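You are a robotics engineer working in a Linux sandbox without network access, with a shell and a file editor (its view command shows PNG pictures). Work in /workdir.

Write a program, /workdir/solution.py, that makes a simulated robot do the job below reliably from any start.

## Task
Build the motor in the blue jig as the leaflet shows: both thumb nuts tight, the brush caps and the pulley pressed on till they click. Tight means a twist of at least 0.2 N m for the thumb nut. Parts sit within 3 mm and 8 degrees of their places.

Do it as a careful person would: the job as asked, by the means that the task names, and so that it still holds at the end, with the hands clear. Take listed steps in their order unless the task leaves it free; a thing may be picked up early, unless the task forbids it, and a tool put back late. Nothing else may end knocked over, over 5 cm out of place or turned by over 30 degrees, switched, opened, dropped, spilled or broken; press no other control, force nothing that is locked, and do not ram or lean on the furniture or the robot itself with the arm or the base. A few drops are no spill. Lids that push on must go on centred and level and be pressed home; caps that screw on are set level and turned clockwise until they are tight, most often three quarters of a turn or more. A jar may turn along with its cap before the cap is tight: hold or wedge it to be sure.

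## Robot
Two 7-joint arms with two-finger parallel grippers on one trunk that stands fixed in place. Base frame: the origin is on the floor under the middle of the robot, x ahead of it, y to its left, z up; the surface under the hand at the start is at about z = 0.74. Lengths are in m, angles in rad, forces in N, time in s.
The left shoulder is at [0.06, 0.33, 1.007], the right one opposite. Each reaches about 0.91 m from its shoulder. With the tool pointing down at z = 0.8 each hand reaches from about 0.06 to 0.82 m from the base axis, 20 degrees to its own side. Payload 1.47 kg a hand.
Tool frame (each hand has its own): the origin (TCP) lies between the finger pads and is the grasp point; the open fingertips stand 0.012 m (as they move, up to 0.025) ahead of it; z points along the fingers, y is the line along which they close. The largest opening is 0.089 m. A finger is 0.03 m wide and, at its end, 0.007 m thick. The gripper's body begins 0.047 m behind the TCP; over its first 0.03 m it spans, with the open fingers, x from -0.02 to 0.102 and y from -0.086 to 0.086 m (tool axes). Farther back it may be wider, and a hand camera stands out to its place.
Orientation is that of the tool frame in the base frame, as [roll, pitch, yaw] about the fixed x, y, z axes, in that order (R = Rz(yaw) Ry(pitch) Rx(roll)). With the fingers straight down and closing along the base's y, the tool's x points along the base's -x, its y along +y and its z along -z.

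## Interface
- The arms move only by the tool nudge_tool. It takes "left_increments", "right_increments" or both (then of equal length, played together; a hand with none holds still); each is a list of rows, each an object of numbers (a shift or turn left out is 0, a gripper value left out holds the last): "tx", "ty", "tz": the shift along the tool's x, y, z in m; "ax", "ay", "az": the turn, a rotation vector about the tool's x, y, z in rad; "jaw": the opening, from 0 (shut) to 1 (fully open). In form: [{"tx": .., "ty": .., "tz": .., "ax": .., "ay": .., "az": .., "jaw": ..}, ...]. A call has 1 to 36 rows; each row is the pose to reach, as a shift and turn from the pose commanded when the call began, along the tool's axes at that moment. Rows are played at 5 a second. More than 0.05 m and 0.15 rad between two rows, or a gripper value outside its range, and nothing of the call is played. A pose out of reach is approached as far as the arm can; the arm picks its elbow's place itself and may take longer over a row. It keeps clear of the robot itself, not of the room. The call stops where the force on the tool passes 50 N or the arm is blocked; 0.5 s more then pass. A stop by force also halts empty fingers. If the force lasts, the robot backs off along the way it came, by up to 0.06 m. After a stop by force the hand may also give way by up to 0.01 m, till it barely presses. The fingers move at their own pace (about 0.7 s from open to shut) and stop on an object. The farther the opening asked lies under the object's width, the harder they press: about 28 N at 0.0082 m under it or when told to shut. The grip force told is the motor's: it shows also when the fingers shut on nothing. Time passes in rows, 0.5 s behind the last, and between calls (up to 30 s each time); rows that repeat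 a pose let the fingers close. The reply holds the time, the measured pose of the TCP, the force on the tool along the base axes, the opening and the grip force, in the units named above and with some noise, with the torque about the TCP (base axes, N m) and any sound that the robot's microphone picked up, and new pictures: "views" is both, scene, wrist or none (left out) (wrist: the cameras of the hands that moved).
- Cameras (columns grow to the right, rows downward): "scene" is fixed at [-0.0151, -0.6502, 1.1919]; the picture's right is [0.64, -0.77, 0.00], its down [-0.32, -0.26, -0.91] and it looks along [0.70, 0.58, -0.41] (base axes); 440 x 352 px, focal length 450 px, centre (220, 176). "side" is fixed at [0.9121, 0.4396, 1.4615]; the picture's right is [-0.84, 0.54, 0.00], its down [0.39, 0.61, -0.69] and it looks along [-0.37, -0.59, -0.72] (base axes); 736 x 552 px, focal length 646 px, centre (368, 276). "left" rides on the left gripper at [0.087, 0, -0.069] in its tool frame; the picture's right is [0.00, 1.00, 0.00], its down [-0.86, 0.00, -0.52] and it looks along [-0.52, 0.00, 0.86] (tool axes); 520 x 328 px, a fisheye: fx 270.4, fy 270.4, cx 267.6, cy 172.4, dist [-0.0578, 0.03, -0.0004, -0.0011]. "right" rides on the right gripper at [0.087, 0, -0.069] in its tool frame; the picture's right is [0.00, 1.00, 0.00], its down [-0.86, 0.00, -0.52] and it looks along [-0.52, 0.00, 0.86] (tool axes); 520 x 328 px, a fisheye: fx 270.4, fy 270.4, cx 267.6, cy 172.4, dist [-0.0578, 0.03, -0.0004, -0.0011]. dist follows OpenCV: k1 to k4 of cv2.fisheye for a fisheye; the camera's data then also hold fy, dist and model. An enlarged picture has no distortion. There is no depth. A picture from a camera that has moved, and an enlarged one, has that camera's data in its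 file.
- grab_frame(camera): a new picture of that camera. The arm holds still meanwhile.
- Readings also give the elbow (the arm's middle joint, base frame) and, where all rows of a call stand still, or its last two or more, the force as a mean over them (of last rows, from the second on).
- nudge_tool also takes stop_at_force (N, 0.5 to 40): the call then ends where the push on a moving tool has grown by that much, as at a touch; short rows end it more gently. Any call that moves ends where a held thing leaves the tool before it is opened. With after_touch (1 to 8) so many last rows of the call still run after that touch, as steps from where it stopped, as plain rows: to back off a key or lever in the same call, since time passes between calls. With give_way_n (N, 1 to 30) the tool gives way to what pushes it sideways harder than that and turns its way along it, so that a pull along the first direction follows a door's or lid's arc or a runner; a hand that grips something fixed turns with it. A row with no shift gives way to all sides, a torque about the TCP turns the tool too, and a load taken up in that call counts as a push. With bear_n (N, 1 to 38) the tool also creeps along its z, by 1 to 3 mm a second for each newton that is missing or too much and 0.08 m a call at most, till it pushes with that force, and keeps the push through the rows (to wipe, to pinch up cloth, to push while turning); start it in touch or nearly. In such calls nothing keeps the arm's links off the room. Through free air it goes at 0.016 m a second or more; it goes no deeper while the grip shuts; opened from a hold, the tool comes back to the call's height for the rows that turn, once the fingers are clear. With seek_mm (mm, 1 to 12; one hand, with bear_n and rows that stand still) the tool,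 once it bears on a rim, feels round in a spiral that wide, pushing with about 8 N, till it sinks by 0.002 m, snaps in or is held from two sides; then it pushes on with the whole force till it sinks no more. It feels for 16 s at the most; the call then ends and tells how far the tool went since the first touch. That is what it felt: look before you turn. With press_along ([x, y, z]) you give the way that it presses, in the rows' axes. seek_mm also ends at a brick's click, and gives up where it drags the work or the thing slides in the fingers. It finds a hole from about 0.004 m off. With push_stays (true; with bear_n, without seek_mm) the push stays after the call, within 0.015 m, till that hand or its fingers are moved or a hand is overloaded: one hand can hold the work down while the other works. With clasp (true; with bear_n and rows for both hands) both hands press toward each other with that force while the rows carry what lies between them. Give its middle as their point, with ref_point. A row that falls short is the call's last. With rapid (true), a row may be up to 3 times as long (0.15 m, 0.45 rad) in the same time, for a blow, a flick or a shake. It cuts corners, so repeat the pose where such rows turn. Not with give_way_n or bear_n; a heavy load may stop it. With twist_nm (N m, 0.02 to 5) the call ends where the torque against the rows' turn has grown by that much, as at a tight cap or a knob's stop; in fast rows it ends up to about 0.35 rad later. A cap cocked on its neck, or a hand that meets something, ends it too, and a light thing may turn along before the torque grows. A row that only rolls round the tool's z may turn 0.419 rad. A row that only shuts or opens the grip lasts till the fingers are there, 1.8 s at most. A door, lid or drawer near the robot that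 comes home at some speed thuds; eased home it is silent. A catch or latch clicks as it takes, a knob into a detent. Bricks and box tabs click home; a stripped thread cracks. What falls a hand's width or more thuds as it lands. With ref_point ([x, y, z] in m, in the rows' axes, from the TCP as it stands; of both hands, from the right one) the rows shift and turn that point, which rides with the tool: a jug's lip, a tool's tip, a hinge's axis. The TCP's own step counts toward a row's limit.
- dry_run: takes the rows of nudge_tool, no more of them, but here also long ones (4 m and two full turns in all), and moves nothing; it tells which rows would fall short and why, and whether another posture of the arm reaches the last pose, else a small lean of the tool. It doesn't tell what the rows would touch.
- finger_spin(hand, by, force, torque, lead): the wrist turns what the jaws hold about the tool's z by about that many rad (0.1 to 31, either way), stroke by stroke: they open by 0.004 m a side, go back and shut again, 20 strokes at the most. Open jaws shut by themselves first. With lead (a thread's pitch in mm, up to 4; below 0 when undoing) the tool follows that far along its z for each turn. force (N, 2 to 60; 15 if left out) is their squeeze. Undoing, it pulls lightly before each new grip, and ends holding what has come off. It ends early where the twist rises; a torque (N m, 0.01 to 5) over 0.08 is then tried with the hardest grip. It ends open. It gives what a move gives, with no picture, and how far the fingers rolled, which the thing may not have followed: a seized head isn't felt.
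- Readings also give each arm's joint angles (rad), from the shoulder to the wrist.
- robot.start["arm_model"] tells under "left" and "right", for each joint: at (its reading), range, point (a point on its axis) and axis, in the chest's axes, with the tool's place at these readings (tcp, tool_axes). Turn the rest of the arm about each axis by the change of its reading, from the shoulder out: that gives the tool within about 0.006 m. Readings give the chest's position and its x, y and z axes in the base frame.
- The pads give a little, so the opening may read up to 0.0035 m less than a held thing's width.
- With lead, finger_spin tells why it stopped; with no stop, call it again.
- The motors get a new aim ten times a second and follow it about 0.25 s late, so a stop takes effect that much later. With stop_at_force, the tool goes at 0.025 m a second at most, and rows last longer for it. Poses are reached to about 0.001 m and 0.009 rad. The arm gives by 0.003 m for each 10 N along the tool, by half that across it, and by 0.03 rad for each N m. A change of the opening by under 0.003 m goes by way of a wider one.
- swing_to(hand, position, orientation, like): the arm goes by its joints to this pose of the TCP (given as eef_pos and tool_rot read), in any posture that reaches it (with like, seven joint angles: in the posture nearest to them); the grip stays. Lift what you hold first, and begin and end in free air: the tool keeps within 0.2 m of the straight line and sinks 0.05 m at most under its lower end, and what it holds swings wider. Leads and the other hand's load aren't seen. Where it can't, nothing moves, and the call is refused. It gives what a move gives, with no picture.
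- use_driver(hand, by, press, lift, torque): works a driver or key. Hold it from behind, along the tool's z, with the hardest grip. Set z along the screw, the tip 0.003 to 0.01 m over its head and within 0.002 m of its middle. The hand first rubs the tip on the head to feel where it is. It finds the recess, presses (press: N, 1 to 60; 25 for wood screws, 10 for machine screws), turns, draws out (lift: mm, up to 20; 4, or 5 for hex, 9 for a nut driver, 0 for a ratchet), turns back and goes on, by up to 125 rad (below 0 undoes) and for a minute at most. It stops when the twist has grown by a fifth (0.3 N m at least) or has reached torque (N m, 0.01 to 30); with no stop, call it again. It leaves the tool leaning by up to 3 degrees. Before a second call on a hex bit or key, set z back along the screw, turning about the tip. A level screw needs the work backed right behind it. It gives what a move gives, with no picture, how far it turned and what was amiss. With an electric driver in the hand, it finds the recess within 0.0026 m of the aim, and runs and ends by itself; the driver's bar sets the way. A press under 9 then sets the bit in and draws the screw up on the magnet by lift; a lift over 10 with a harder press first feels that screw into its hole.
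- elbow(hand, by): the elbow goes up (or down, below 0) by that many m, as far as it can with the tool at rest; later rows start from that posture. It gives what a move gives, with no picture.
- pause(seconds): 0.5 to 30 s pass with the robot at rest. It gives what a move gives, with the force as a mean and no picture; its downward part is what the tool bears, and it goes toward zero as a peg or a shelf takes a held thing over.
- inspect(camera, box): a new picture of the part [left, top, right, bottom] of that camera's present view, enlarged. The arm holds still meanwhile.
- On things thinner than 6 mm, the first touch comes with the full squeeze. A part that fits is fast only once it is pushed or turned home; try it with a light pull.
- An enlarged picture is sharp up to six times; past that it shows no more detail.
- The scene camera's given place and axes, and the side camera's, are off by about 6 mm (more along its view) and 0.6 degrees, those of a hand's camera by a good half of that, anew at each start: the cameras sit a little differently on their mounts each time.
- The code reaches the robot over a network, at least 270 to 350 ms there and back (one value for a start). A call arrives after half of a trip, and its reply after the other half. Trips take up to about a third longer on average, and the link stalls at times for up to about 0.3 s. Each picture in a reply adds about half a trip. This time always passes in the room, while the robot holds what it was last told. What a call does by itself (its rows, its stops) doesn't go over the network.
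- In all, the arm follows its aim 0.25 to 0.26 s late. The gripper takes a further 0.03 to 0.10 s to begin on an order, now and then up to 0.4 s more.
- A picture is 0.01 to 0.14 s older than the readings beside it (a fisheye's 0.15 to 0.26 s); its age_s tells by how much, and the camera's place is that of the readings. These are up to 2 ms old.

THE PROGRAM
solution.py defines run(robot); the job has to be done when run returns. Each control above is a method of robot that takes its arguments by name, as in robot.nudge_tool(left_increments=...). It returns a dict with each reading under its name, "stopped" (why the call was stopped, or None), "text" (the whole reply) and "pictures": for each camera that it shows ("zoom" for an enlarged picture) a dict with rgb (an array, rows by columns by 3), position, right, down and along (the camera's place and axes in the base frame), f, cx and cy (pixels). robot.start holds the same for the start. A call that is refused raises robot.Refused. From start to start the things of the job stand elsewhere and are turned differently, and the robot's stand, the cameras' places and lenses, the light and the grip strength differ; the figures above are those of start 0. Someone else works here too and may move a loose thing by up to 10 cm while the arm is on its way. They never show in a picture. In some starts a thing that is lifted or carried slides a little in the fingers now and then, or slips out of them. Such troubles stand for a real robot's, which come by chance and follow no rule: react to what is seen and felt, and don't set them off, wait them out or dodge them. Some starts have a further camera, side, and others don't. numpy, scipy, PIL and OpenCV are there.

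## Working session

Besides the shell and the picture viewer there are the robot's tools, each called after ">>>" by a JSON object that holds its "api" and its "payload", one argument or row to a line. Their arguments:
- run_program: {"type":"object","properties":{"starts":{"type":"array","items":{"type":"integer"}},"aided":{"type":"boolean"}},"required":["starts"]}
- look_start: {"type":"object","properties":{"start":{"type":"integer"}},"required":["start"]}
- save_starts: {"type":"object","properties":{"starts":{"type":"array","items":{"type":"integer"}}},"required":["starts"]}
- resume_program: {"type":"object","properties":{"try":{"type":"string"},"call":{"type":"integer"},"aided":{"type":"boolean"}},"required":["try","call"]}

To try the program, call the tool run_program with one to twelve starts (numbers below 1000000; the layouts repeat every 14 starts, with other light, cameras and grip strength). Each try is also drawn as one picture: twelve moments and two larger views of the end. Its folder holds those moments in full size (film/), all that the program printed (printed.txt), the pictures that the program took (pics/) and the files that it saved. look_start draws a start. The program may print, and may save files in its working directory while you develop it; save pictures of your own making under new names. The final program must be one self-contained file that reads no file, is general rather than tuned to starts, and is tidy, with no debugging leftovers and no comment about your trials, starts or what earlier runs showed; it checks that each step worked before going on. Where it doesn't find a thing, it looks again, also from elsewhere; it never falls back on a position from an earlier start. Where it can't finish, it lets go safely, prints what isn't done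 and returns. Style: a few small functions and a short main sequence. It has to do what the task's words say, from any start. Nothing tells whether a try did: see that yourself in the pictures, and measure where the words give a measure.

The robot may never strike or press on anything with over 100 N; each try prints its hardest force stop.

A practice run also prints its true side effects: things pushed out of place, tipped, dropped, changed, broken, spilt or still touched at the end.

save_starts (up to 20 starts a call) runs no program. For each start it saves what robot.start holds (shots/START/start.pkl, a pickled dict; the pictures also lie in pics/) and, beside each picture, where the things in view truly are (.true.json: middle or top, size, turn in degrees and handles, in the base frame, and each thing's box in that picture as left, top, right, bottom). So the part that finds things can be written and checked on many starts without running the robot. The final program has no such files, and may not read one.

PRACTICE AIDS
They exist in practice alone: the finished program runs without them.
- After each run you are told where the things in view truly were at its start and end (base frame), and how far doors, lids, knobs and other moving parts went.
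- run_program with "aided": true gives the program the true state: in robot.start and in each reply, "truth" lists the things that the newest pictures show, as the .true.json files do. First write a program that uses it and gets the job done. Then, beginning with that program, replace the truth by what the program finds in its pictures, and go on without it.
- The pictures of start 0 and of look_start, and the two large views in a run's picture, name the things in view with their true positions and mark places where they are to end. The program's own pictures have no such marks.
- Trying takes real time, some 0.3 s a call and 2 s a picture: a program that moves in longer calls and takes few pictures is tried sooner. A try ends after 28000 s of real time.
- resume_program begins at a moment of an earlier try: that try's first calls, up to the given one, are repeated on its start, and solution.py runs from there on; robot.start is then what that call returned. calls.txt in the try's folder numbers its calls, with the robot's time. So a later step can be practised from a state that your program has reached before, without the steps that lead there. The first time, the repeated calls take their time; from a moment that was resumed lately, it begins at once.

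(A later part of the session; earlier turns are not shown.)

>>> {"api": "run_program", "payload": {
  "starts": [2,6,8,12,13]
}}

```text
start 2: the program crashed; ended at 451 s after 218 calls; force stops 0; side effects: mo sleeve0 is still touched; picture: runs/010_start2/film.png
truly, at the start (base frame, m): studded end bell middle [0.425, 0.087, 0.8], turned 112.0 degrees; bronze bush middle [0.517, -0.183, 0.749], turned -121.0 degrees; bronze bush middle [0.688, -0.231, 0.749], turned 60.0 degrees; oil ring middle [0.54, 0.018, 0.744], turned -86.0 degrees; oil ring middle [0.78, 0.217, 0.744], turned 147.0 degrees; field ring middle [0.59, 0.09, 0.766], turned 5.0 degrees; armature middle [0.75, -0.008, 0.799], turned 77.0 degrees; stud sleeve middle [0.699, 0.097, 0.785], turned -90.0 degrees; stud sleeve middle [0.699, 0.039, 0.785], turned -90.0 degrees; thrust collar middle [0.619, -0.205, 0.744], turned -49.0 degrees; top end bell middle [0.443, -0.061, 0.764], turned 77.0 degrees; thick washer middle [0.671, -0.061, 0.744], turned -29.0 degrees; brush cartridge middle [0.552, -0.306, 0.75], turned 82.0 degrees; thick washer middle [0.427, -0.398, 0.744], turned -154.0 degrees; brush cartridge middle [0.443, -0.2, 0.75], turned 8.0 degrees; thumb nut middle [0.764, -0.336, 0.747], turned -64.0 degrees
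truly, at the end (base frame, m): studded end bell middle [0.564, -0.094, 0.81], turned 90.0 degrees; bronze bush middle [0.564, -0.094, 0.767], turned -115.0 degrees; bronze bush middle [0.688, -0.231, 0.749], turned 60.0 degrees; oil ring middle [0.564, -0.093, 0.764], turned -114.0 degrees; oil ring middle [0.78, 0.217, 0.744], turned 147.0 degrees; field ring middle [0.563, -0.044, 0.785], turned -18.0 degrees; armature middle [0.564, -0.094, 0.819], turned 112.0 degrees; stud sleeve middle [0.585, -0.02, 0.926], turned 171.0 degrees; stud sleeve middle [0.699, 0.039, 0.785], turned -90.0 degrees; thrust collar middle [0.565, -0.094, 0.836], turned 19.0 degrees; top end bell middle [0.443, -0.061, 0.764], turned 77.0 degrees; thick washer middle [0.671, -0.061, 0.744], turned -29.0 degrees; brush cartridge middle [0.552, -0.306, 0.75], turned 82.0 degrees; thick washer middle [0.427, -0.398, 0.744], turned -154.0 degrees; brush cartridge middle [0.443, -0.2, 0.75], turned 8.0 degrees; thumb nut middle [0.764, -0.336, 0.747], turned -64.0 degrees
Traceback (most recent call last):
  File "solution.py", line 1040, in run
    bench.fit_part(step)
    ~~~~~~~~~~~~~~^^^^^^
  File "solution.py", line 985, in fit_part
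    self.insert(plan, step)
    ~~~~~~~~~~~^^^^^^^^^^^^
  File "solution.py", line 941, in insert
    hand.play([raised(tool, height) for height in heights], stop_at_force=6)
    ~~~~~~~~~^^^^^^^^^^^^^^^^^^^^^^^^^^^^^^^^^^^^^^^^^^^^^^^^^^^^^^^^^^^^^^^
  File "solution.py", line 455, in play
    return self.read(self.robot.nudge_tool(**{self.name + "_increments": rows}, **options))
                     ~~~~~~~~~~~~~~~~~~~~~^^^^^^^^^^^^^^^^^^^^^^^^^^^^^^^^^^^^^^^^^^^^^^^^
  File "solution.py", line 1065, in g
    try: r=f(**k)
           ~^^^^^
Refused: row 1 steps farther than a row can; nothing moved

start 6: the program crashed; ended at 295 s after 174 calls; force stops 0; side effects: none; picture: runs/010_start6/film.png
truly, at the start (base frame, m): studded end bell middle [0.371, 0.205, 0.8], turned -97.0 degrees; bronze bush middle [0.609, 0.307, 0.749], turned -171.0 degrees; bronze bush middle [0.823, 0.259, 0.749], turned 100.0 degrees; oil ring middle [0.799, 0.363, 0.744], turned -127.0 degrees; oil ring middle [0.662, 0.083, 0.744], turned -12.0 degrees; field ring middle [0.406, 0.088, 0.766], turned -106.0 degrees; armature middle [0.605, 0.184, 0.799], turned -101.0 degrees; stud sleeve middle [0.699, 0.247, 0.785], turned -90.0 degrees; stud sleeve middle [0.699, 0.189, 0.785], turned -90.0 degrees; thrust collar middle [0.589, 0.359, 0.744], turned 108.0 degrees; top end bell middle [0.447, -0.035, 0.764], turned 67.0 degrees; thick washer middle [0.575, -0.177, 0.744], turned 109.0 degrees; brush cartridge middle [0.623, -0.145, 0.75], turned -132.0 degrees; thick washer middle [0.56, -0.129, 0.744], turned 158.0 degrees; brush cartridge middle [0.629, -0.179, 0.75], turned 84.0 degrees; thumb nut middle [0.57, -0.068, 0.747], turned 164.0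 degrees
truly, at the end (base frame, m): studded end bell middle [0.564, 0.054, 0.81], turned -89.0 degrees; bronze bush middle [0.564, 0.054, 0.767], turned 131.0 degrees; bronze bush middle [0.823, 0.259, 0.749], turned 100.0 degrees; oil ring middle [0.799, 0.363, 0.744], turned -127.0 degrees; oil ring middle [0.564, 0.054, 0.764], turned -41.0 degrees; field ring middle [0.564, 0.054, 0.788], turned -135.0 degrees; armature middle [0.564, 0.053, 0.819], turned -129.0 degrees; stud sleeve middle [0.699, 0.247, 0.785], turned -90.0 degrees; stud sleeve middle [0.699, 0.189, 0.785], turned -90.0 degrees; thrust collar middle [0.622, 0.318, 0.744], turned 100.0 degrees; top end bell middle [0.447, -0.035, 0.764], turned 67.0 degrees; thick washer middle [0.575, -0.177, 0.744], turned 109.0 degrees; brush cartridge middle [0.623, -0.145, 0.75], turned -132.0 degrees; thick washer middle [0.56, -0.129, 0.744], turned 158.0 degrees; brush cartridge middle [0.629, -0.179, 0.75], turned 84.0 degrees; thumb nut middle [0.57, -0.068, 0.747], turned 164.0 degrees
Traceback (most recent call last):
  File "solution.py", line 1040, in run
    bench.fit_part(step)
    ~~~~~~~~~~~~~~^^^^^^
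  File "solution.py", line 984, in fit_part
    self.pick(plan, thing)
    ~~~~~~~~~^^^^^^^^^^^^^
  File "solution.py", line 891, in pick
    self.sight(hand, thing, 2.0)
    ~~~~~~~~~~^^^^^^^^^^^^^^^^^^
  File "solution.py", line 881, in sight
    raise Trouble(f"the {thing.kind.name} is not where it was")
<run_path>.Trouble: the thrust collar is not where it was

start 8: the program crashed; ended at 240 s after 138 calls; force stops 0; side effects: none; picture: runs/010_start8/film.png
truly, at the start (base frame, m): studded end bell middle [0.535, 0.014, 0.8], turned -128.0 degrees; bronze bush middle [0.672, -0.186, 0.749], turned -171.0 degrees; bronze bush middle [0.425, -0.097, 0.749], turned -19.0 degrees; oil ring middle [0.371, 0.05, 0.744], turned 133.0 degrees; oil ring middle [0.758, 0.17, 0.744], turned -160.0 degrees; field ring middle [0.458, 0.13, 0.766], turned -84.0 degrees; armature middle [0.563, 0.162, 0.799], turned -100.0 degrees; stud sleeve middle [0.699, 0.047, 0.785], turned -90.0 degrees; stud sleeve middle [0.699, -0.011, 0.785], turned -90.0 degrees; thrust collar middle [0.537, -0.252, 0.744], turned 103.0 degrees; top end bell middle [0.429, -0.449, 0.764], turned -147.0 degrees; thick washer middle [0.753, -0.47, 0.744], turned -148.0 degrees; brush cartridge middle [0.691, -0.127, 0.75], turned -139.0 degrees; thick washer middle [0.582, -0.44, 0.744], turned -136.0 degrees; brush cartridge middle [0.659, -0.362, 0.75], turned 158.0 degrees; thumb nut middle [0.384, -0.19, 0.747], turned 153.0 degrees
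truly, at the end (base frame, m): studded end bell middle [0.564, -0.143, 0.81], turned -91.0 degrees; bronze bush middle [0.672, -0.186, 0.749], turned -171.0 degrees; bronze bush middle [0.564, -0.143, 0.767], turned 11.0 degrees; oil ring middle [0.564, -0.143, 0.764], turned 132.0 degrees; oil ring middle [0.758, 0.17, 0.744], turned -160.0 degrees; field ring middle [0.458, 0.13, 0.766], turned -84.0 degrees; armature middle [0.563, 0.162, 0.799], turned -100.0 degrees; stud sleeve middle [0.699, 0.047, 0.785], turned -90.0 degrees; stud sleeve middle [0.699, -0.011, 0.785], turned -90.0 degrees; thrust collar middle [0.537, -0.252, 0.744], turned 103.0 degrees; top end bell middle [0.429, -0.449, 0.764], turned -147.0 degrees; thick washer middle [0.753, -0.47, 0.744], turned -148.0 degrees; brush cartridge middle [0.691, -0.127, 0.75], turned -139.0 degrees; thick washer middle [0.582, -0.44, 0.744], turned -136.0 degrees; brush cartridge middle [0.659, -0.362, 0.75], turned 158.0 degrees; thumb nut middle [0.384, -0.19, 0.747], turned 153.0 degrees
Traceback (most recent call last):
  File "solution.py", line 1040, in run
    bench.fit_part(step)
    ~~~~~~~~~~~~~~^^^^^^
  File "solution.py", line 984, in fit_part
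    self.pick(plan, thing)
    ~~~~~~~~~^^^^^^^^^^^^^
  File "solution.py", line 899, in pick
    raise Trouble(f"the fingers missed the {kind.name}")
<run_path>.Trouble: the fingers missed the field ring

start 12: the program crashed; ended at 146 s after 83 calls; force stops 0; side effects: none; picture: runs/010_start12/film.png
truly, at the start (base frame, m): studded end bell middle [0.463, 0.077, 0.8], turned -99.0 degrees; bronze bush middle [0.567, 0.25, 0.749], turned 70.0 degrees; bronze bush middle [0.655, 0.318, 0.749], turned -92.0 degrees; oil ring middle [0.562, 0.193, 0.744], turned -11.0 degrees; oil ring middle [0.788, -0.011, 0.744], turned -141.0 degrees; field ring middle [0.461, 0.229, 0.766], turned -61.0 degrees; armature middle [0.794, 0.208, 0.799], turned -87.0 degrees; stud sleeve middle [0.749, 0.197, 0.785], turned -90.0 degrees; stud sleeve middle [0.749, 0.139, 0.785], turned -90.0 degrees; thrust collar middle [0.715, -0.129, 0.744], turned 141.0 degrees; top end bell middle [0.615, -0.135, 0.764], turned -90.0 degrees; thick washer middle [0.375, -0.059, 0.744], turned -35.0 degrees; brush cartridge middle [0.522, -0.016, 0.75], turned -51.0 degrees; thick washer middle [0.576, -0.267, 0.744], turned 126.0 degrees; brush cartridge middle [0.734, 0.01, 0.75], turned 106.0 degrees; thumb nut middle [0.756, -0.291, 0.747], turned 40.0 degrees
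truly, at the end (base frame, m): studded end bell middle [0.472, 0.147, 0.8], turned -94.0 degrees; bronze bush middle [0.567, 0.25, 0.749], turned 70.0 degrees; bronze bush middle [0.655, 0.318, 0.749], turned -92.0 degrees; oil ring middle [0.562, 0.193, 0.744], turned -11.0 degrees; oil ring middle [0.788, -0.011, 0.744], turned -141.0 degrees; field ring middle [0.461, 0.229, 0.766], turned -61.0 degrees; armature middle [0.794, 0.208, 0.799], turned -87.0 degrees; stud sleeve middle [0.749, 0.197, 0.785], turned -90.0 degrees; stud sleeve middle [0.749, 0.139, 0.785], turned -90.0 degrees; thrust collar middle [0.715, -0.129, 0.744], turned 141.0 degrees; top end bell middle [0.615, -0.135, 0.764], turned -90.0 degrees; thick washer middle [0.375, -0.059, 0.744], turned -35.0 degrees; brush cartridge middle [0.522, -0.016, 0.75], turned -51.0 degrees; thick washer middle [0.576, -0.267, 0.744], turned 126.0 degrees; brush cartridge middle [0.734, 0.01, 0.75], turned 106.0 degrees; thumb nut middle [0.756, -0.291, 0.747], turned 40.0 degrees
Traceback (most recent call last):
  File "solution.py", line 1040, in run
    bench.fit_part(step)
    ~~~~~~~~~~~~~~^^^^^^
  File "solution.py", line 985, in fit_part
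    self.insert(plan, step)
    ~~~~~~~~~~~^^^^^^^^^^^^
  File "solution.py", line 919, in insert
    self.travel(hand, goal @ inv(hand.load.place))
    ~~~~~~~~~~~^^^^^^^^^^^^^^^^^^^^^^^^^^^^^^^^^^^
  File "solution.py", line 873, in travel
    hand.move(target, opening, rest=2)
    ~~~~~~~~~^^^^^^^^^^^^^^^^^^^^^^^^^
  File "solution.py", line 478, in move
    raise Trouble(f"the {self.name} hand was stopped: {reply['stopped']}")
<run_path>.Trouble: the left hand was stopped: stopped in row 1 (left hand): the held thing left the tool; the commanded pose is now the measured one

start 13: the program crashed; ended at 1340 s after 445 calls; force stops 0; side effects: none; picture: runs/010_start13/film.png
truly, at the start (base frame, m): studded end bell middle [0.597, 0.143, 0.8], turned 172.0 degrees; bronze bush middle [0.401, -0.039, 0.749], turned -3.0 degrees; bronze bush middle [0.44, 0.047, 0.749], turned -102.0 degrees; oil ring middle [0.762, 0.295, 0.744], turned 73.0 degrees; oil ring middle [0.453, -0.006, 0.744], turned 166.0 degrees; field ring middle [0.484, 0.285, 0.766], turned 40.0 degrees; armature middle [0.75, 0.246, 0.799], turned 143.0 degrees; stud sleeve middle [0.699, 0.197, 0.785], turned -90.0 degrees; stud sleeve middle [0.699, 0.139, 0.785], turned -90.0 degrees; thrust collar middle [0.763, -0.112, 0.744], turned -90.0 degrees; top end bell middle [0.541, -0.172, 0.764], turned -85.0 degrees; thick washer middle [0.593, -0.075, 0.744], turned 143.0 degrees; brush cartridge middle [0.713, -0.113, 0.75], turned 174.0 degrees; thick washer middle [0.661, -0.108, 0.744], turned -78.0 degrees; brush cartridge middle [0.451, -0.27, 0.75], turned -101.0 degrees; thumb nut middle [0.466, -0.075, 0.747], turned -172.0 degrees
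truly, at the end (base frame, m): studded end bell middle [0.564, 0.006, 0.81], turned 90.0 degrees; bronze bush middle [0.564, 0.005, 0.856], turned 51.0 degrees; bronze bush middle [0.563, 0.005, 0.767], turned -129.0 degrees; oil ring middle [0.564, 0.005, 0.851], turned -96.0 degrees; oil ring middle [0.564, 0.005, 0.764], turned 166.0 degrees; field ring middle [0.564, 0.006, 0.788], turned -20.0 degrees; armature middle [0.563, 0.005, 0.819], turned 85.0 degrees; stud sleeve middle [0.564, 0.051, 0.799], turned -149.0 degrees; stud sleeve middle [0.563, -0.04, 0.799], turned -135.0 degrees; thrust collar middle [0.563, 0.005, 0.836], turned -16.0 degrees; top end bell middle [0.564, 0.005, 0.832], turned -90.0 degrees; thick washer middle [0.564, 0.051, 0.851], turned 78.0 degrees; brush cartridge middle [0.523, 0.005, 0.83], turned -90.0 degrees; thick washer middle [0.564, -0.041, 0.851], turned -109.0 degrees; brush cartridge middle [0.605, 0.005, 0.83], turned -91.0 degrees; thumb nut middle [0.564, -0.04, 0.862], turned 21.0 degrees
Traceback (most recent call last):
  File "solution.py", line 1040, in run
    bench.fit_part(step)
    ~~~~~~~~~~~~~~^^^^^^
  File "solution.py", line 982, in fit_part
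    plan, thing = min((option for option in options if option[0]), key=lambda option: option[0].cost)
                  ~~~^^^^^^^^^^^^^^^^^^^^^^^^^^^^^^^^^^^^^^^^^^^^^^^^^^^^^^^^^^^^^^^^^^^^^^^^^^^^^^^^
ValueError: min() iterable argument is empty
```

```bash
cd /workdir && cat > lg.sh <<'E'
#!/bin/bash
# compact log
grep -v ' found ' $1/out.txt | sed -E 's/ +/ /g; s/\[ /[/g; s/ \]/]/g; s/(-?)0\.([0-9])/\1.\2/g' | sed -E 's/the commanded pose is now the measured one/CMD=MEAS/g'
E
sed -i 's/; s\/(-?)0\\.(\[0-9\])\/\\1.\\2\/g//' lg.sh; chmod +x lg.sh; ./lg.sh runs/010_start13 | grep -v "\] at \|\] over \|closed" | cut -c1-330 | awk 'NR<=62'
```

```text
[0 c0 v1] jig [(np.float64(0.5125436883060219), array([562., 8., 747.]))]
[58 c31 v15] jig [563.85 5.23 739.89 0. 0. 90.12]
[113 c72 v35] cand studded end bell 0.7 0.89 [596.18 143.21 739.11 0. 0. 172.2]
[113 c72 v35] cand studded end bell 0.5 0.3 [548.57 -171.57 744.71 0. 0. 3.64]
[113 c72 v35] cand studded end bell 0.47 0.31 [688.6 393.43 731.36 0. 0. 97.95]
[113 c72 v35] cand studded end bell 0.47 0.31 [685.61 393.31 734.41 0. 0. 82.13]
[113 c72 v35] cand top end bell 0.78 0.73 [539.98 -172.38 739.87 0. 0. 95.]
[113 c72 v35] cand top end bell 0.26 0.24 [662.97 404.99 731.3 0. 0. 71.49]
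[113 c72 v35] cand top end bell 0.25 0.24 [672.78 373.36 729.99 0. 0. 130.6]
[113 c72 v35] cand field ring 0.6 0.8 [483.73 284.85 739.62 0. 0. 0.]
[113 c72 v35] cand field ring 0.17 0.37 [746.86 263.56 737.67 0. 0. 0.]
[113 c72 v35] cand stud sleeve 0.82 0.86 [698.15 197.63 746.11 0. 0. 0.]
[113 c72 v35] cand stud sleeve 0.79 0.86 [698.38 139.7 745.66 0. 0. 0.]
[113 c72 v35] cand oil ring 0.84 0.88 [452.74 -5.63 739.07 0. 0. 0.]
[113 c72 v35] cand oil ring 0.71 0.87 [760.91 294.96 741.48 0. 0. 0.]
[113 c72 v35] cand oil ring 0.41 0.4 [809.84 461.67 738.29 0. 0. 0.]
[113 c72 v35] cand oil ring 0.4 0.32 [546.16 -383.78 743.74 0. 0. 0.]
[113 c72 v35] cand oil ring 0.35 0.26 [551.79 -407.63 744.07 0. 0. 0.]
[113 c72 v35] cand oil ring 0.22 0.37 [893.45 458.38 732.59 0. 0. 0.]
[113 c72 v35] cand thumb nut 0.84 0.9 [465.67 -74.81 738.44 0. 0. 0.]
[113 c72 v35] cand thumb nut 0.82 0.91 [682.46 7.14 738.86 0. 0. 0.]
[113 c72 v35] cand thumb nut 0.32 0.46 [707.01 -112.85 742.68 0. 0. 0.]
[113 c72 v35] cand thumb nut 0.27 0.38 [455.69 -265.09 736.5 0. 0. 0.]
[113 c72 v35] cand bronze bush 0.74 0.88 [400.01 -39.35 739.04 0. 0. 0.]
[113 c72 v35] cand bronze bush 0.72 0.87 [439.52 47.56 740.32 0. 0. 0.]
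[113 c72 v35] cand bronze bush 0.42 0.35 [685.74 266.2 743.3 0. 0. 0.]
[113 c72 v35] cand bronze bush 0.29 0.34 [704.63 207.65 740.49 0. 0. 0.]
[113 c72 v35] cand bronze bush 0.25 0.32 [703.24 155.84 738.92 0. 0. 0.]
[113 c72 v35] cand bronze bush 0.23 0.35 [705.01 183.68 739.55 0. 0. 0.]
[113 c72 v35] cand brush cartridge 0.75 0.82 [712.73 -113.35 739.08 0. 0. 86.6]
[113 c72 v35] cand brush cartridge 0.62 0.88 [451.1 -270.24 739.01 0. 0. -11.51]
[113 c72 v35] cand brush cap 0.91 0.89 [670.9 -66.5 738.88 0. 0. 0.46]
[113 c72 v35] cand brush cap 0.77 0.86 [631.94 -176.3 740.02 0. 0. 126.49]
[113 c72 v35] cand thrust collar 0.68 0.71 [763.03 -112.51 738.36 0. 0. 0.]
[113 c72 v35] cand thrust collar 0.33 0.53 [638.44 -399.57 735.83 0. 0. 0.]
[113 c72 v35] cand thrust collar 0.27 0.39 [707.96 -337.35 740.77 0. 0. 0.]
[113 c72 v35] cand thrust collar 0.26 0.57 [637.17 -376.25 736.03 0. 0. 0.]
[113 c72 v35] cand thrust collar 0.23 0.37 [707.49 -424.56 741.15 0. 0. 0.]
[113 c72 v35] cand thick washer 0.79 0.86 [660.34 -109.07 739.28 0. 0. 0.]
[113 c72 v35] cand thick washer 0.77 0.83 [592.39 -75.92 738.9 0. 0. 0.]
[113 c72 v35] cand pulley 0.75 0.87 [447.92 -312.63 739.61 0. 0. 0.]
[113 c72 v35] cand pulley 0.35 0.54 [804.18 454.79 736.26 0. 0. 0.]
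[113 c72 v35] cand pulley 0.33 0.46 [803.22 -361.43 737.66 0. 0. 0.]
[113 c72 v35] cand pulley 0.32 0.41 [806.59 -384.62 734.69 0. 0. 0.]
[113 c72 v35] cand pulley 0.32 0.49 [802.96 -440.23 738.77 0. 0. 0.]
[113 c72 v35] cand armature 0.46 0.73 [748.99 246.91 740.98 0. 0. 0.]
[113 c72 v35] cand socket 0.76 0.81 [697.87 269.38 740.83 0. 0. 0.]
[113 c72 v35] cand socket 0.56 0.28 [690.35 230.03 741.17 0. 0. 0.]
[113 c72 v35] cand socket 0.54 0.36 [689.86 163.4 738.83 0. 0. 0.]
[113 c72 v35] cand socket 0.39 0.37 [689.39 130.27 739.93 0. 0. 0.]
[113 c72 v35] STEP studded end bell left 1.51 grip [-46. 0. 112.68 180. 0. 90.] from [596.18 143.21 739.89 0. 0. -7.8] to [563.85 5.23 749.89 0. 0. -89.88]
[135 c74 v36] sight studded end bell 0.87 [0.45 0.13 0.41]
[137 c76 v37] sight studded end bell 0.9 [-0.03 0.27 -0.31]
[142 c79 v38] held 0.88 [0.15 -1.7 -0.93 0.09 -0.01 0.18] free 0.89 [0.13 -0.16 -0.06 -0.19 -0.07 -0.12]
[152 c84 v39] load 0.87 [-0.46 0.2 0. 0. 0. 0.29] free 0.9 [-0.64 0.17 -0.08 0.02 0.31 0.1]
[152 c85 v40] guide jig 0.97 [0.84 -0.19 -0.] [564.69 5.41 739.89 0. 0. 90.06]
[158 c87 v40] down [0.3 -1.53 0.1 0.02 -0.03 0.05] [0.31 0.7 0.5]
[159 c88 v40] open [0.2 -1.53 1.2 0.02 -0.03 0.05] [1. -0.6 0.1]
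[167 c93 v42] sits 0.77 [1.18 -0.38 0. 0. 0. -179.97] z 0.42 -0.8
[167 c93 v42] STEP bronze bush left 1.0 grip [0. 0. 35.46 180. 0. 0.] from [439.52 47.56 739.89 0. 0. -30.] to [564.23 6.41 758.89 0. 0. -59.85]
[172 c95 v43] sight bronze bush 0.8 [1.26 0.09 0.]
[175 c97 v44] sight bronze bush 0.98 [0.21 0.15 0.]
```

```bash
cd /workdir && sed -i "s/grep -v ' found '/grep -v ' found \\\\| cand '/" lg.sh; ./lg.sh runs/010_start13 | grep -v "\] at \|\] over \|closed\|sight\|\] open" | sed -E 's/ grip \[.*//; s/ free .*//' | cut -c1-420 | awk 'NR>8'; ls -l --time-style=full-iso runs/010_start13/ | awk '{print $7,$9}' | cut -c1-8,19- | tr '\n' ' '; ls -ld --time-style=full-iso runs/010*/film.png | awk '{print $7,$9}'
```

```text
[167 c93 v42] STEP bronze bush left 1.0
[178 c100 v45] held 0.98 [-0.27 0.04 -0.95 -0.28 -0.18 -0.26]
[187 c105 v46] load 0.96 [-0.01 0.01 0. 0. -0. 0.]
[187 c106 v47] guide studded end bell 0.93 [0.88 0.05 -0.] [564.63 5.63 749.89 0. 0. -89.96]
[192 c108 v47] down [0.81 1.54 0.99 0.04 0.06 0.01] [-0.02 0.22 -1.]
[196 c111 v48] sits 0.98 [2.74 -0.26 9. 0. 0. 29.89] z 0.65 -0.27
[196 c111 v48] STEP oil ring left 2.29
[207 c119 v51] held 0.91 [-0.33 0.13 1.01 0. -0.17 -0.04]
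[216 c124 v52] load 0.92 [0.01 -0.02 0. -0. -0. -0.]
[216 c125 v53] guide studded end bell 0.91 [1.32 1.31 -0.] [564.24 4.55 749.89 0. 0. -89.56]
[221 c127 v53] down [-0.03 -0.54 -1.1 -0.02 0. -0.11] [0. -0.14 -0.1]
[224 c130 v54] sits 0.97 [3.36 -0.19 9. 0. 0. 45.29] z 0.52 -1.09
[224 c130 v54] STEP field ring left 0.93
[236 c138 v57] held 0.76 [1.17 0.09 0.98 0.03 -0.06 -0.21]
[245 c143 v58] load 0.74 [-0.04 -0.02 -0. 0. -0. -0.]
[245 c144 v59] guide studded end bell 0.91 [2.91 1.44 -0.02] [564.46 3.17 749.89 0. 0. -89.22]
[251 c146 v59] down [-1.96 -1.24 -0.1 -0.35 -0.06 0.12] [-0.42 1.49 0.81]
[254 c149 v60] sits 0.78 [1.06 0.39 12. 0. 0. 30.63] z 0.48 1.97
[254 c149 v60] STEP armature left 4.57
[268 c157 v63] held 0.67 [-0.45 0.2 -0.89 -0.12 0.07 0.34]
[277 c162 v64] load 0.68 [-0.14 -0.07 0. 0. -0. 0.]
[277 c163 v65] guide field ring 0.74 [0.06 -0.19 0.01] [564.82 5.39 761.89 0. 0. -59.22]
[283 c165 v65] down [-0.28 0. 2.79 0.3 -0.15 -0.22] [-0.21 0.87 1.68]
[287 c168 v66] sits 0.77 [2. 0.8 15. 0. 0. 30.] z 0.54 -5.88
[287 c168 v66] STEP thrust collar right 8.28
[304 c177 v69] held 0.97 [-0.9 0.19 0.14 -0.11 -0.01 -0.07]
[314 c182 v70] load 0.98 [0.02 0.02 0. 0. 0. 0.]
[314 c183 v71] guide shaft 0.76 [1.56 -0.45 0.89] [563.77 8.2 749.89 0. 0. 0.]
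[321 c185 v71] down [-0.61 2.17 2.76 0.12 -0.2 -0.07] [-0.54 -0.9 0.15]
[324 c188 v72] sits 0.89 [-1.82 -0.29 87. 0. 0. 180.] z 0.9 -0.24
[324 c188 v72] STEP stud sleeve left 3.62
[342 c197 v75] held 0.76 [-1.94 -0.51 -1.17 -0.01 -0.15 0.11]
[351 c202 v76] load 0.72 [0.9 0.31 -0. -0. -0. -0.]
[351 c203 v77] guide stud 0.96 [-0.66 0.69 -0.] [563.27 52.87 749.89 0. 0. 0.]
[355 c205 v77] > nudge_tool ["stopped in row 5 (left hand): the force on the tool changed by as much as was asked; the commanded pose now lies on the row's line, as far along as the tool got"] STOPPED:stopped in row 5 (left hand): the force on the tool changed by as much as was asked; the commanded pose now lies on the row's line, as far along as the tool got
[355 c205 v77] down [-0.67 -0.89 -109.9 -0.11 -0.54 -0.25] [-0.33 0.43 -0.4]
[369 c206 v77] > nudge_tool ['the left tool went since the first touch: [-0.001, -0.0023, -0.0799]'] 
[369 c206 v77] seek [1.6 0.72 -29.9 0.59 0.03 -0.19] [-0.2 -0.1 -0.5]
[372 c207 v77] down [0.41 0.01 0.7 0.31 0.15 -0.07] [0.17 -0.28 -2.2]
[376 c210 v78] sits 0.95 [-43.97 -0.17 10. 0. 0. 15.] z 0.9 -3.37
[376 c210 v78] STEP stud sleeve left 4.31
[388 c218 v81] held 0.79 [1.94 0.41 -1.36 -0. -0.06 0.14]
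[396 c223 v82] load 0.86 [-0.11 -0.02 0. -0. -0. -0.]
[396 c224 v83] guide stud 0.94 [-1.17 -0.62 -0.] [564.3 -38.26 749.89 0. 0. 0.]
[406 c226 v83] down [1.2 1.25 -0.1 -0.21 -0.06 -0.06] [4.26 -0.77 -1.11]
[410 c229 v84] sits 0.95 [46.86 -0.71 10. 0. 0. 30.] z 0.43 2.62
[410 c229 v84] STEP top end bell right 1.34
[426 c238 v87] held 0.69 [-0.58 0.33 -1.81 0.21 0.31 0.07]
[434 c243 v88] load 0.68 [0.06 0.01 -0. -0. -0. -0.04]
[441 c245 v88] > nudge_tool ["stopped in row 18 (right hand): the force on the tool changed by as much as was asked; the commanded pose now lies on the row's line, as far along as the tool got"] STOPPED:stopped in row 18 (right hand): the force on the tool changed by as much as was asked; the commanded pose now lies on the row's line, as far along as the tool got
[441 c245 v88] down [0.33 -0.29 -0.1 -0.17 -0.03 0.22] [-0.1 -0.7 0.19]
[450 c251 v90] sits 0.59 [0.04 -0.38 58. 0. 0. 179.62] z 0.52 -0.32
[450 c251 v90] STEP oil ring left 5.53
[470 c261 v93] held 0.94 [1.75 0.05 1.01 0.13 -0.01 0.05]
[484 c267 v94] load 0.97 [-0.01 0.06 0. 0. -0. -0.]
[484 c268 v95] guide top end bell 0.77 [0.82 0.45 -0.] [564.78 6.38 807.89 0. 0. 89.64]
[489 c270 v95] down [-0.75 -0.2 0.2 0.04 0.01 0.18] [-0.4 -0.11 -0.8]
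[492 c273 v96] sits 0.92 [-0.05 0.14 97. 0. 0. 119.87] z 0.72 0.86
[492 c273 v96] STEP bronze bush right 1.53
[509 c282 v99] held 0.98 [0.12 0.31 0.85 0.24 0.34 0.14]
[518 c287 v100] load 0.98 [-0.09 0.02 -0. 0. 0. -0.]
[518 c288 v101] guide shaft 0.68 [2.28 -0.63 0.] [563.03 8.45 749.89 0. 0. 0.]
[524 c290 v101] down [-0.76 -0.17 0.8 0.04 0.06 -0.02] [-1.29 0.28 -3.61]
[527 c293 v102] sits 0.92 [-2.17 -1.36 98. 0. 0. -165.] z 0.89 -0.25
[527 c293 v102] STEP thick washer right 3.13
[539 c301 v105] held 0.92 [-0.06 0.25 -0.21 -0.23 -0.12 -0.13]
[546 c306 v106] load 0.96 [-0. -0.01 -0. -0. 0. 0.]
[546 c307 v107] guide stud 0.95 [0.22 -0.26 -0.] [564.41 -39.25 749.89 0. 0. 0.]
[552 c309 v107] down [-0.47 0.42 -0. 0.03 0.41 -0.2] [-0.12 0.02 -2.5]
[556 c312 v108] sits 0.98 [46.13 -0.13 97. 0. 0. 120.] z 0.85 0.56
[556 c312 v108] STEP thick washer right 8.36
[567 c320 v111] held 0.98 [-1.98 0.2 -0.86 -0.15 0.17 -0.18]
[577 c325 v112] load 0.97 [-0. 0.02 -0. 0. 0. -0.]
[577 c326 v113] guide stud 0.0 [0. 0. 0.] [564.1 52.41 749.89 0. 0. 0.]
[583 c328 v113] down [0.15 0.52 -0.14 0.75 0.02 -0.16] [2.24 -2.56 -1.78]
[586 c331 v114] sits 0.96 [-45.52 0.22 97. 0. 0. 120.] z 0.63 1.66
[586 c331 v114] STEP thumb nut right 1.27
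[599 c339 v117] held 0.89 [-0.23 0.2 0.83 -0.08 -0.45 0.07]
[607 c344 v118] load 0.79 [-0.14 -0.01 0. 0. -0. 0.]
[607 c345 v119] guide stud 0.91 [-0.13 -0.74 0.] [563.87 -39.02 749.89 0. 0. 0.]
[612 c347 v119] > nudge_tool ["stopped in row 9 (right hand): the force on the tool changed by as much as was asked; the commanded pose now lies on the row's line, as far along as the tool got"] STOPPED:stopped in row 9 (right hand): the force on the tool changed by as much as was asked; the commanded pose now lies on the row's line, as far along as the tool got
[612 c347 v119] down [-0.23 -0.13 -5.9 -0.12 0.05 0.12] [-0.25 3.43 -0.2]
[673 c348 v119] > finger_spin ['fingers rolled: 19.024', 'strokes: 7'] 
[673 c348 v119] spin [-1.33 0.61 -3.29 -0.15 0.72 -169.5] [-1. 0.2 0.4]
[733 c349 v119] > finger_spin ['fingers rolled: 15.708', 'strokes: 6'] 
[733 c349 v119] spin [-1.99 0.79 -0.99 -0.36 0.48 -176.72] [0. -1. -0.2]
[779 c350 v119] > finger_spin ['fingers rolled: 5.986', 'strokes: 5', 'stopped: it turns too hard, or the strokes slip, at about 0.26 N m'] STOPPED:it turns too hard, or the strokes slip, at about 0.26 N m
[779 c350 v119] spin [-1.8 0.67 -0.59 0.4 0.44 -1.72] [0.1 0. 0.6]
[808 c351 v119] > finger_spin ['fingers rolled: 3.822', 'strokes: 4', 'stopped: it turns too hard, or the strokes slip, at about 0.22 N m'] STOPPED:it turns too hard, or the strokes slip, at about 0.22 N m
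[808 c351 v119] spin [-1.41 0.2 -0.39 0.31 -0.07 56.33] [0.2 -0.5 -1.]
[859 c352 v119] > finger_spin ['fingers rolled: 5.568', 'strokes: 7', 'stopped: it turns too hard, or the strokes slip, at about 0.27 N m'] STOPPED:it turns too hard, or the strokes slip, at about 0.27 N m
[859 c352 v119] spin [-1.89 0.62 0.01 0.49 -0.26 34.1] [-0.4 -0.2 -0.2]
[862 c355 v120] sits 0.78 [46.11 -0.29 105. 0. 0. 120.] z 0.5 -0.56
[862 c355 v120] STEP thumb nut left 3.84
[879 c364 v123] held 0.88 [-1. 0.39 -0.78 0.18 0.14 -0.04]
[887 c369 v124] load 0.77 [-0.1 -0.24 -0. -0. -0. 0.]
[887 c370 v125] guide stud 0.99 [0.02 -0.01 -0.] [564.12 52.41 749.89 0. 0. 0.]
[892 c372 v125] > nudge_tool ["stopped in row 9 (left hand): the force on the tool changed by as much as was asked; the commanded pose now lies on the row's line, as far along as the tool got"] STOPPED:stopped in row 9 (left hand): the force on the tool changed by as much as was asked; the commanded pose now lies on the row's line, as far along as the tool got
[892 c372 v125] down [0.22 0.41 -5.8 0.5 -0.02 -0.3] [-0.29 0.5 -0.5]
[953 c373 v125] > finger_spin ['fingers rolled: 19.024', 'strokes: 7'] 
[953 c373 v125] spin [5.06 0.62 -3.29 -1.04 1.04 -169.33] [0. -0.4 -0.1]
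[1013 c374 v125] > finger_spin ['fingers rolled: 15.708', 'strokes: 6'] 
[1013 c374 v125] spin [6.26 0.5 -1.38 -1.14 0.25 -169.1] [-0.2 0. -0.1]
[1079 c375 v125] > finger_spin ['fingers rolled: 15.708', 'strokes: 6'] 
[1079 c375 v125] spin [7.47 0.39 -1.88 -1.55 -0.04 -170.13] [1. -0.2 -0.5]
[1138 c376 v125] > finger_spin ['fingers rolled: 6.528', 'strokes: 7', 'stopped: it turns too hard, or the strokes slip, at about 0.22 N m'] STOPPED:it turns too hard, or the strokes slip, at about 0.22 N m
[1138 c376 v125] spin [7.26 0.62 -2.28 -0.1 0.47 42.79] [-0.3 -0.2 0.4]
[1189 c377 v125] > finger_spin ['fingers rolled: 5.655', 'strokes: 7', 'stopped: it turns too hard, or the strokes slip, at about 0.23 N m'] STOPPED:it turns too hard, or the strokes slip, at about 0.23 N m
[1189 c377 v125] spin [8.05 1.21 -3.08 -0.77 0.67 18.73] [0.1 -0.2 0.1]
[1192 c380 v126] sits 0.78 [-43.05 1.46 105. 0. 0. 60.] z 0.56 -4.27
[1192 c380 v126] STEP brush cartridge right 3.85
[1206 c389 v129] held 0.94 [-0.39 -0.18 -0.3 -0.04 -0.08 0.25]
[1215 c394 v130] load 0.84 [0.09 -0.04 -0. -0. 0. -0.1]
[1215 c395 v131] guide top end bell 0.9 [1.24 2.67 0.01] [565.09 3.7 807.89 0. 0. 88.91]
[1219 c397 v131] > nudge_tool ["stopped in row 7 (right hand): the force on the tool changed by as much as was asked; the commanded pose now lies on the row's line, as far along as the tool got"] STOPPED:stopped in row 7 (right hand): the force on the tool changed by as much as was asked; the commanded pose now lies on the row's line, as far along as the tool got
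[1219 c397 v131] down [-0.84 -0.38 -10.7 -0.08 -0.15 0.12] [2.02 1.17 -0.41]
[1225 c398 v131] > nudge_tool ['the right tool went since the first touch: [0.0016, 0.0013, -0.009]', 'stopped in row 3 (right hand): it sank and bears again, or is held from two sides; CMD=MEAS'] STOPPED:stopped in row 3 (right hand): it sank and bears again, or is held from two sides; CMD=MEAS
[1225 c398 v131] seek [0.84 -2.3 -1.8 0.22 -0.84 -0.45] [-1. -1.9 2.4]
[1227 c399 v131] down [0.69 -0.51 -1.6 0.05 -0.04 0.07] [-1.69 1.72 -6.4]
[1244 c400 v131] > nudge_tool ['the right tool went since the first touch: [0.0013, 0.0008, -0.0006]'] 
[1244 c400 v131] seek [1.98 -1.23 -0.7 0.05 0.31 0.24] [-1.1 -4.3 8.7]
[1248 c403 v132] sits 0.82 [0.55 40.42 68. 0. 0. 90.18] z 0.43 1.02
[1248 c403 v132] STEP brush cartridge right 6.84
[1260 c411 v135] held 0.98 [-1.5 0.62 0.7 0.06 -0.1 0.29]
[1270 c416 v136] load 0.99 [0.08 0.01 0. 0. -0. -0.02]
[1270 c417 v137] guide top end bell 0.91 [0.11 -0.82 -0.] [563.73 5.54 807.89 0. 0. 90.19]
[1276 c419 v137] > nudge_tool ["stopped in row 10 (right hand): the force on the tool changed by as much as was asked; the commanded pose now lies on the row's line, as far along as the tool got"] STOPPED:stopped in row 10 (right hand): the force on the tool changed by as much as was asked; the commanded pose now lies on the row's line, as far along as the tool got
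[1276 c419 v137] down [0.63 -0.02 -1.7 -0.14 0.21 -0.3] [-0.81 0.59 -0.5]
[1293 c420 v137] > nudge_tool ['the right tool went since the first touch: [-0.0044, -0.0021, -0.0014]'] 
[1293 c420 v137] seek [5.04 -1.9 -0.21 -0.32 -0.48 -0.31] [3.6 0.6 6.6]
[1295 c421 v137] down [0.29 0.9 -0.3 0.03 -0.19 0.79] [-1.57 -1.28 -11.29]
[1299 c424 v138] sits 0.9 [3.1 -40.07 68. 0. 0. -90.03] z 0.57 0.59
[1299 c424 v138] STEP brush cap right 5.9
[1316 c433 v141] held 0.94 [-0.46 0.39 -0.72 -0.03 -0.02 0.17]
[1326 c438 v142] load 0.83 [0.63 -0.21 -0. 0. 0. -0.18]
[1326 c439 v143] guide top end bell 0.75 [0.64 2.14 0.] [564.49 4.22 807.89 0. 0. 89.8]
[1331 c441 v143] > nudge_tool ["stopped in row 8 (right hand): the force on the tool changed by as much as was asked; the commanded pose now lies on the row's line, as far along as the tool got"] STOPPED:stopped in row 8 (right hand): the force on the tool changed by as much as was asked; the commanded pose now lies on the row's line, as far along as the tool got
[1331 c441 v143] down [0.29 -0.48 -7.3 -0.23 0.02 0.07] [2.4 0.51 -0.9]
[1335 c442 v143] > nudge_tool ['heard: snap'] 
[1335 c442 v143] press [5.21 -1.85 23.6 0.23 1.22 0.07] [3.2 -0.8 18.9]
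[1338 c445 v144] sits 0.83 [1.54 42.74 80. 0. 0. 90.12] z 0.68 -1.48
  00:00:00 calls.txt 17:43:00 film 00:00:00 film.png 17:42:28 out.txt 17:42:28 pics 17:42:28 printed.txt 16:45:06 solution.py 16:50:34 state111.pkl 16:51:30 state130.pkl 16:52:25 state149.pkl 16:53:25 state168.pkl 16:54:27 state188.pkl 16:56:24 state210.pkl 16:57:41 state229.pkl 16:58:48 state251.pkl 16:59:57 state273.pkl 17:01:01 state293.pkl 17:01:51 state312.pkl 17:02:49 state331.pkl 17:18:49 state355.pkl 17:36:40 state380.pkl 17:39:38 state403.pkl 17:41:28 state424.pkl 17:42:28 state445.pkl 16:48:38 state72.pkl 16:49:47 state93.pkl 17:42:28 views.pkl 00:00:00.000000000 runs/010_start12/film.png
00:00:00.000000000 runs/010_start13/film.png
00:00:00.000000000 runs/010_start2/film.png
00:00:00.000000000 runs/010_start6/film.png
00:00:00.000000000 runs/010_start8/film.png
```

```bash
cd /workdir && ./lg.sh runs/010_start13 | grep "\] at \|\] over \|closed" | sed -E 's/^\[[^]]*\] //' | paste - - - | cut -c1-150; for s in 2 6 8 12; do echo == $s; ./lg.sh runs/010_start$s | sed -E 's/ grip \[.*//; s/STOPPED.*//' | cut -c1-200 | if [ $s = 2 ]; then grep -A13 "STEP field"; else tail -n 5; fi; done
```

```text
at [2. -0.75 -0.83 0.03 0. 0.08]	closed 5.5 [-0.5 -0.1 -0.8]	over [0.38 0.47 -22.4 0.02 0.09 0.05] [0. -0.1 -1.2]
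at [0.42 0.95 -0.75 0.32 -0.12 -0.32]	closed 21.8 [-1. -0.3 0.6]	over [0.09 0.86 -11.4 0.04 0.06 0.01] [-0.1 0.1 -0.4]
at [0.29 1.07 1.11 0.03 -0.17 -0.08]	closed 35.0 [1.1 -0.1 0.6]	over [-0.14 -0.47 -11.7 -0.02 0.06 -0.11] [0.4 0.5 0.]
at [-1.1 1.05 1.28 -0.09 -0.11 -0.23]	closed 57.4 [-0.4 0.7 2.1]	over [0.72 -1.25 -17.7 0.23 0.17 0.12] [0.1 -0.9 -3.7]
at [0.85 -0.52 -0.66 0.04 0.08 0.28]	closed 19.8 [0.6 -0.5 -0.5]	over [7.46 0.25 -38.59 -0.06 0.02 0.18] [0.7 0.3 -2.4]
at [0.66 1.01 0.89 0.15 0.02 -0.1]	closed 17.9 [0.7 0. -0.9]	over [23.87 -0.63 -43.03 0.12 -0.08 -0.07] [-0.7 0.8 0.5]
at [1.13 -2.3 -0.76 -0.02 -0.23 -0.1]	closed 12.9 [-1.3 -3.1 0.6]	over [0.22 0.8 -112.6 0.01 0.26 0.21] [-0.4 0.8 0.6]
at [-1.43 1.53 -1.16 -0.21 -0. 0.13]	closed 12.8 [0.4 1.4 1.1]	over [-0.85 0.6 -112.3 0.49 -0.12 -0.12] [-0.3 0. -0.3]
at [0.61 -0.75 -1.62 -0.21 0.29 -0.]	closed 58.2 [-0.4 -0.4 0.6]	over [0.69 0.78 -47.79 0.12 0.09 -0.18] [0.3 0.1 -1.6]
at [-1.49 0.16 1.11 -0.21 -0. 0.01]	closed 34.7 [-0.2 -0.3 -0.6]	over [-1.06 -1.04 -13.1 0.16 -0.04 -0.34] [-0.3 0.9 -0.3]
at [0.14 0.72 0.85 -0.43 -0.11 0.08]	closed 22.3 [0.3 -0.7 -0.3]	over [1.35 0.29 -37.69 -0.36 -0.11 -0.02] [-0.6 -1.1 -0.4]
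at [-0.02 0.28 -1.01 0.32 -0.12 -0.16]	closed 18.1 [-0.2 -0.1 0.4]	over [-0.26 -1.15 -26.9 0.14 -0.28 -0.08] [-0.7 -0.4 -0.4]
at [1.84 1.51 0.42 0.18 0.19 -0.16]	closed 17.7 [0. 0.2 -0.1]	over [14.09 -0.19 -23.15 -0.29 -0.15 -0.16] [0.2 0.1 -0.3]
at [0.36 -0.86 1.04 0.09 -0.4 0.]	closed 25.2 [-0.3 -0.6 0.8]	over [1.52 -0.13 -17.21 0.01 0.05 0.] [-0.5 -0.8 -0.8]
at [0.6 1.31 -0.56 -0.21 0.11 -0.09]	closed 25.3 [-0.2 0.5 0.4]	over [-0.32 -0.15 -18.4 -0.02 0.09 0.1] [1.2 -0.7 -1.4]
at [0.11 -0.25 -0.19 0.09 0. 0.24]	closed 12.1 [0.1 -0.5 -0.8]	over [0.95 -0.81 -16.2 -0.08 -0.21 0.12] [-0.4 0.1 0.1]
at [1.64 0.89 0.71 -0.09 -0.11 0.12]	closed 12.0 [0.2 -0.1 0.8]	over [0.91 -0.01 -14.6 0.08 -0.02 0.1] [0.3 -0.3 -0.3]
at [0.43 -0.22 -0.81 0.09 0. 0.03]	closed 19.3 [0.7 0.2 0.3]	over [-0.31 -0.19 -20.7 0.29 0.13 0.07] [0.1 -0.4 0.4]
== 2
[251 c134 v54] STEP field ring left 2.17
[265 c139 v55] sight field ring 0.79 [0.46 -0.02 0.]
[267 c141 v56] sight field ring 0.8 [-0.29 0.02 0.]
[271 c142 v56] at [-0.87 0.54 0.1 0.26 -0. -0.21]
[272 c143 v56] closed 57.6 [1.1 0.8 1.5]
[272 c144 v57] held 0.77 [0.97 -0.24 0.2 -0.46 -0.16 -0.07] free 0.74 [0.67 0.19 0.52 0.21 -0.03 0.]
[278 c147 v57] > nudge_tool ['left hand out of reach, approached as far as the arm can: row 4 (row 4: joint 1 at its end (1 is at the shoulder); short by 0.012 m and 0.035 rad)'] 
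[279 c148 v57] > nudge_tool ['left hand out of reach, approached as far as the arm can: row 1 (row 1: joint 1 at its end (1 is at the shoulder); short by 0.01 m and 0.017 rad)'] 
[279 c149 v58] load 0.73 [-0.06 -0.09 0. -0. -0. 0.] free 0.71 [0.18 -0.09 0.03 -0.02 -0.2 0.]
[279 c150 v59] guide studded end bell 0.88 [0.37 -0.45 0.] [564.34 -96.05 749.91 0. 0. -90.17]
[282 c151 v59] > nudge_tool ['left hand out of reach, approached as far as the arm can: row 1 (row 1: joint 1 at its end (1 is at the shoulder); short by 0.021 m and 0.035 rad)'] 
[282 c151 v59] over [-34.99 -29.27 -119.87 0.14 0.2 -7.79] [-0.2 0.4 -4.2]
[283 c152 v59] > nudge_tool ['left hand out of reach, approached as far as the arm can: row 1 (row 1: joint 1 at its end (1 is at the shoulder); short by 0.045 m and 0.14 rad)'] 
[283 c152 v59] down [-35.16 -29.37 -119.47 0.02 0.1 -7.27] [-0.8 -0.08 3.1]
== 6
[284 c167 v65] open [-0.77 0.02 1.5 0.06 0.37 0.24] [1. 0. -0.6]
[286 c169 v66] sits 0.68 [1.71 1.93 15. 0. 0. 45.] z 0.78 -3.72
[286 c169 v66] STEP thrust collar left 2.46
[291 c172 v67] sight thrust collar 0.98 [1.04 0.31 0.]
[294 c174 v68] sight thrust collar 0.09 [1.05 -2.68 0.]
== 8
[235 c135 v55] > nudge_tool ['right hand out of reach, approached as far as the arm can: row 1 (row 1: joint 1 at its end (1 is at the shoulder); short by 0.016 m and 0.0 rad)'] 
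[235 c136 v56] sight field ring 0.67 [-0.11 -0.04 0.]
[238 c137 v56] > nudge_tool ['right hand out of reach, approached as far as the arm can: row 6 (row 6: joint 1 at its end (1 is at the shoulder); short by 0.003 m and 0.0 rad)'] 
[238 c137 v56] at [-10.83 25.81 -109.27 0.09 -0.11 0.31]
[239 c138 v56] closed 47.9 [-0.4 1.1 -0.4]
== 12
[136 c77 v37] sight studded end bell 0.82 [0.22 0.23 0.07]
[139 c78 v37] at [-1.41 1.51 0.89 0.03 0. 0.25]
[141 c79 v37] closed 5.6 [0.2 0.7 -0.6]
[141 c80 v38] held 0.84 [0.64 1.37 0.95 0.01 -0.19 -0.3] free 0.89 [-0.22 -0.11 0.01 -0.1 0.48 -0.35]
[146 c83 v38] > nudge_tool ['stopped in row 1 (left hand): the held thing left the tool; CMD=MEAS'] 
```

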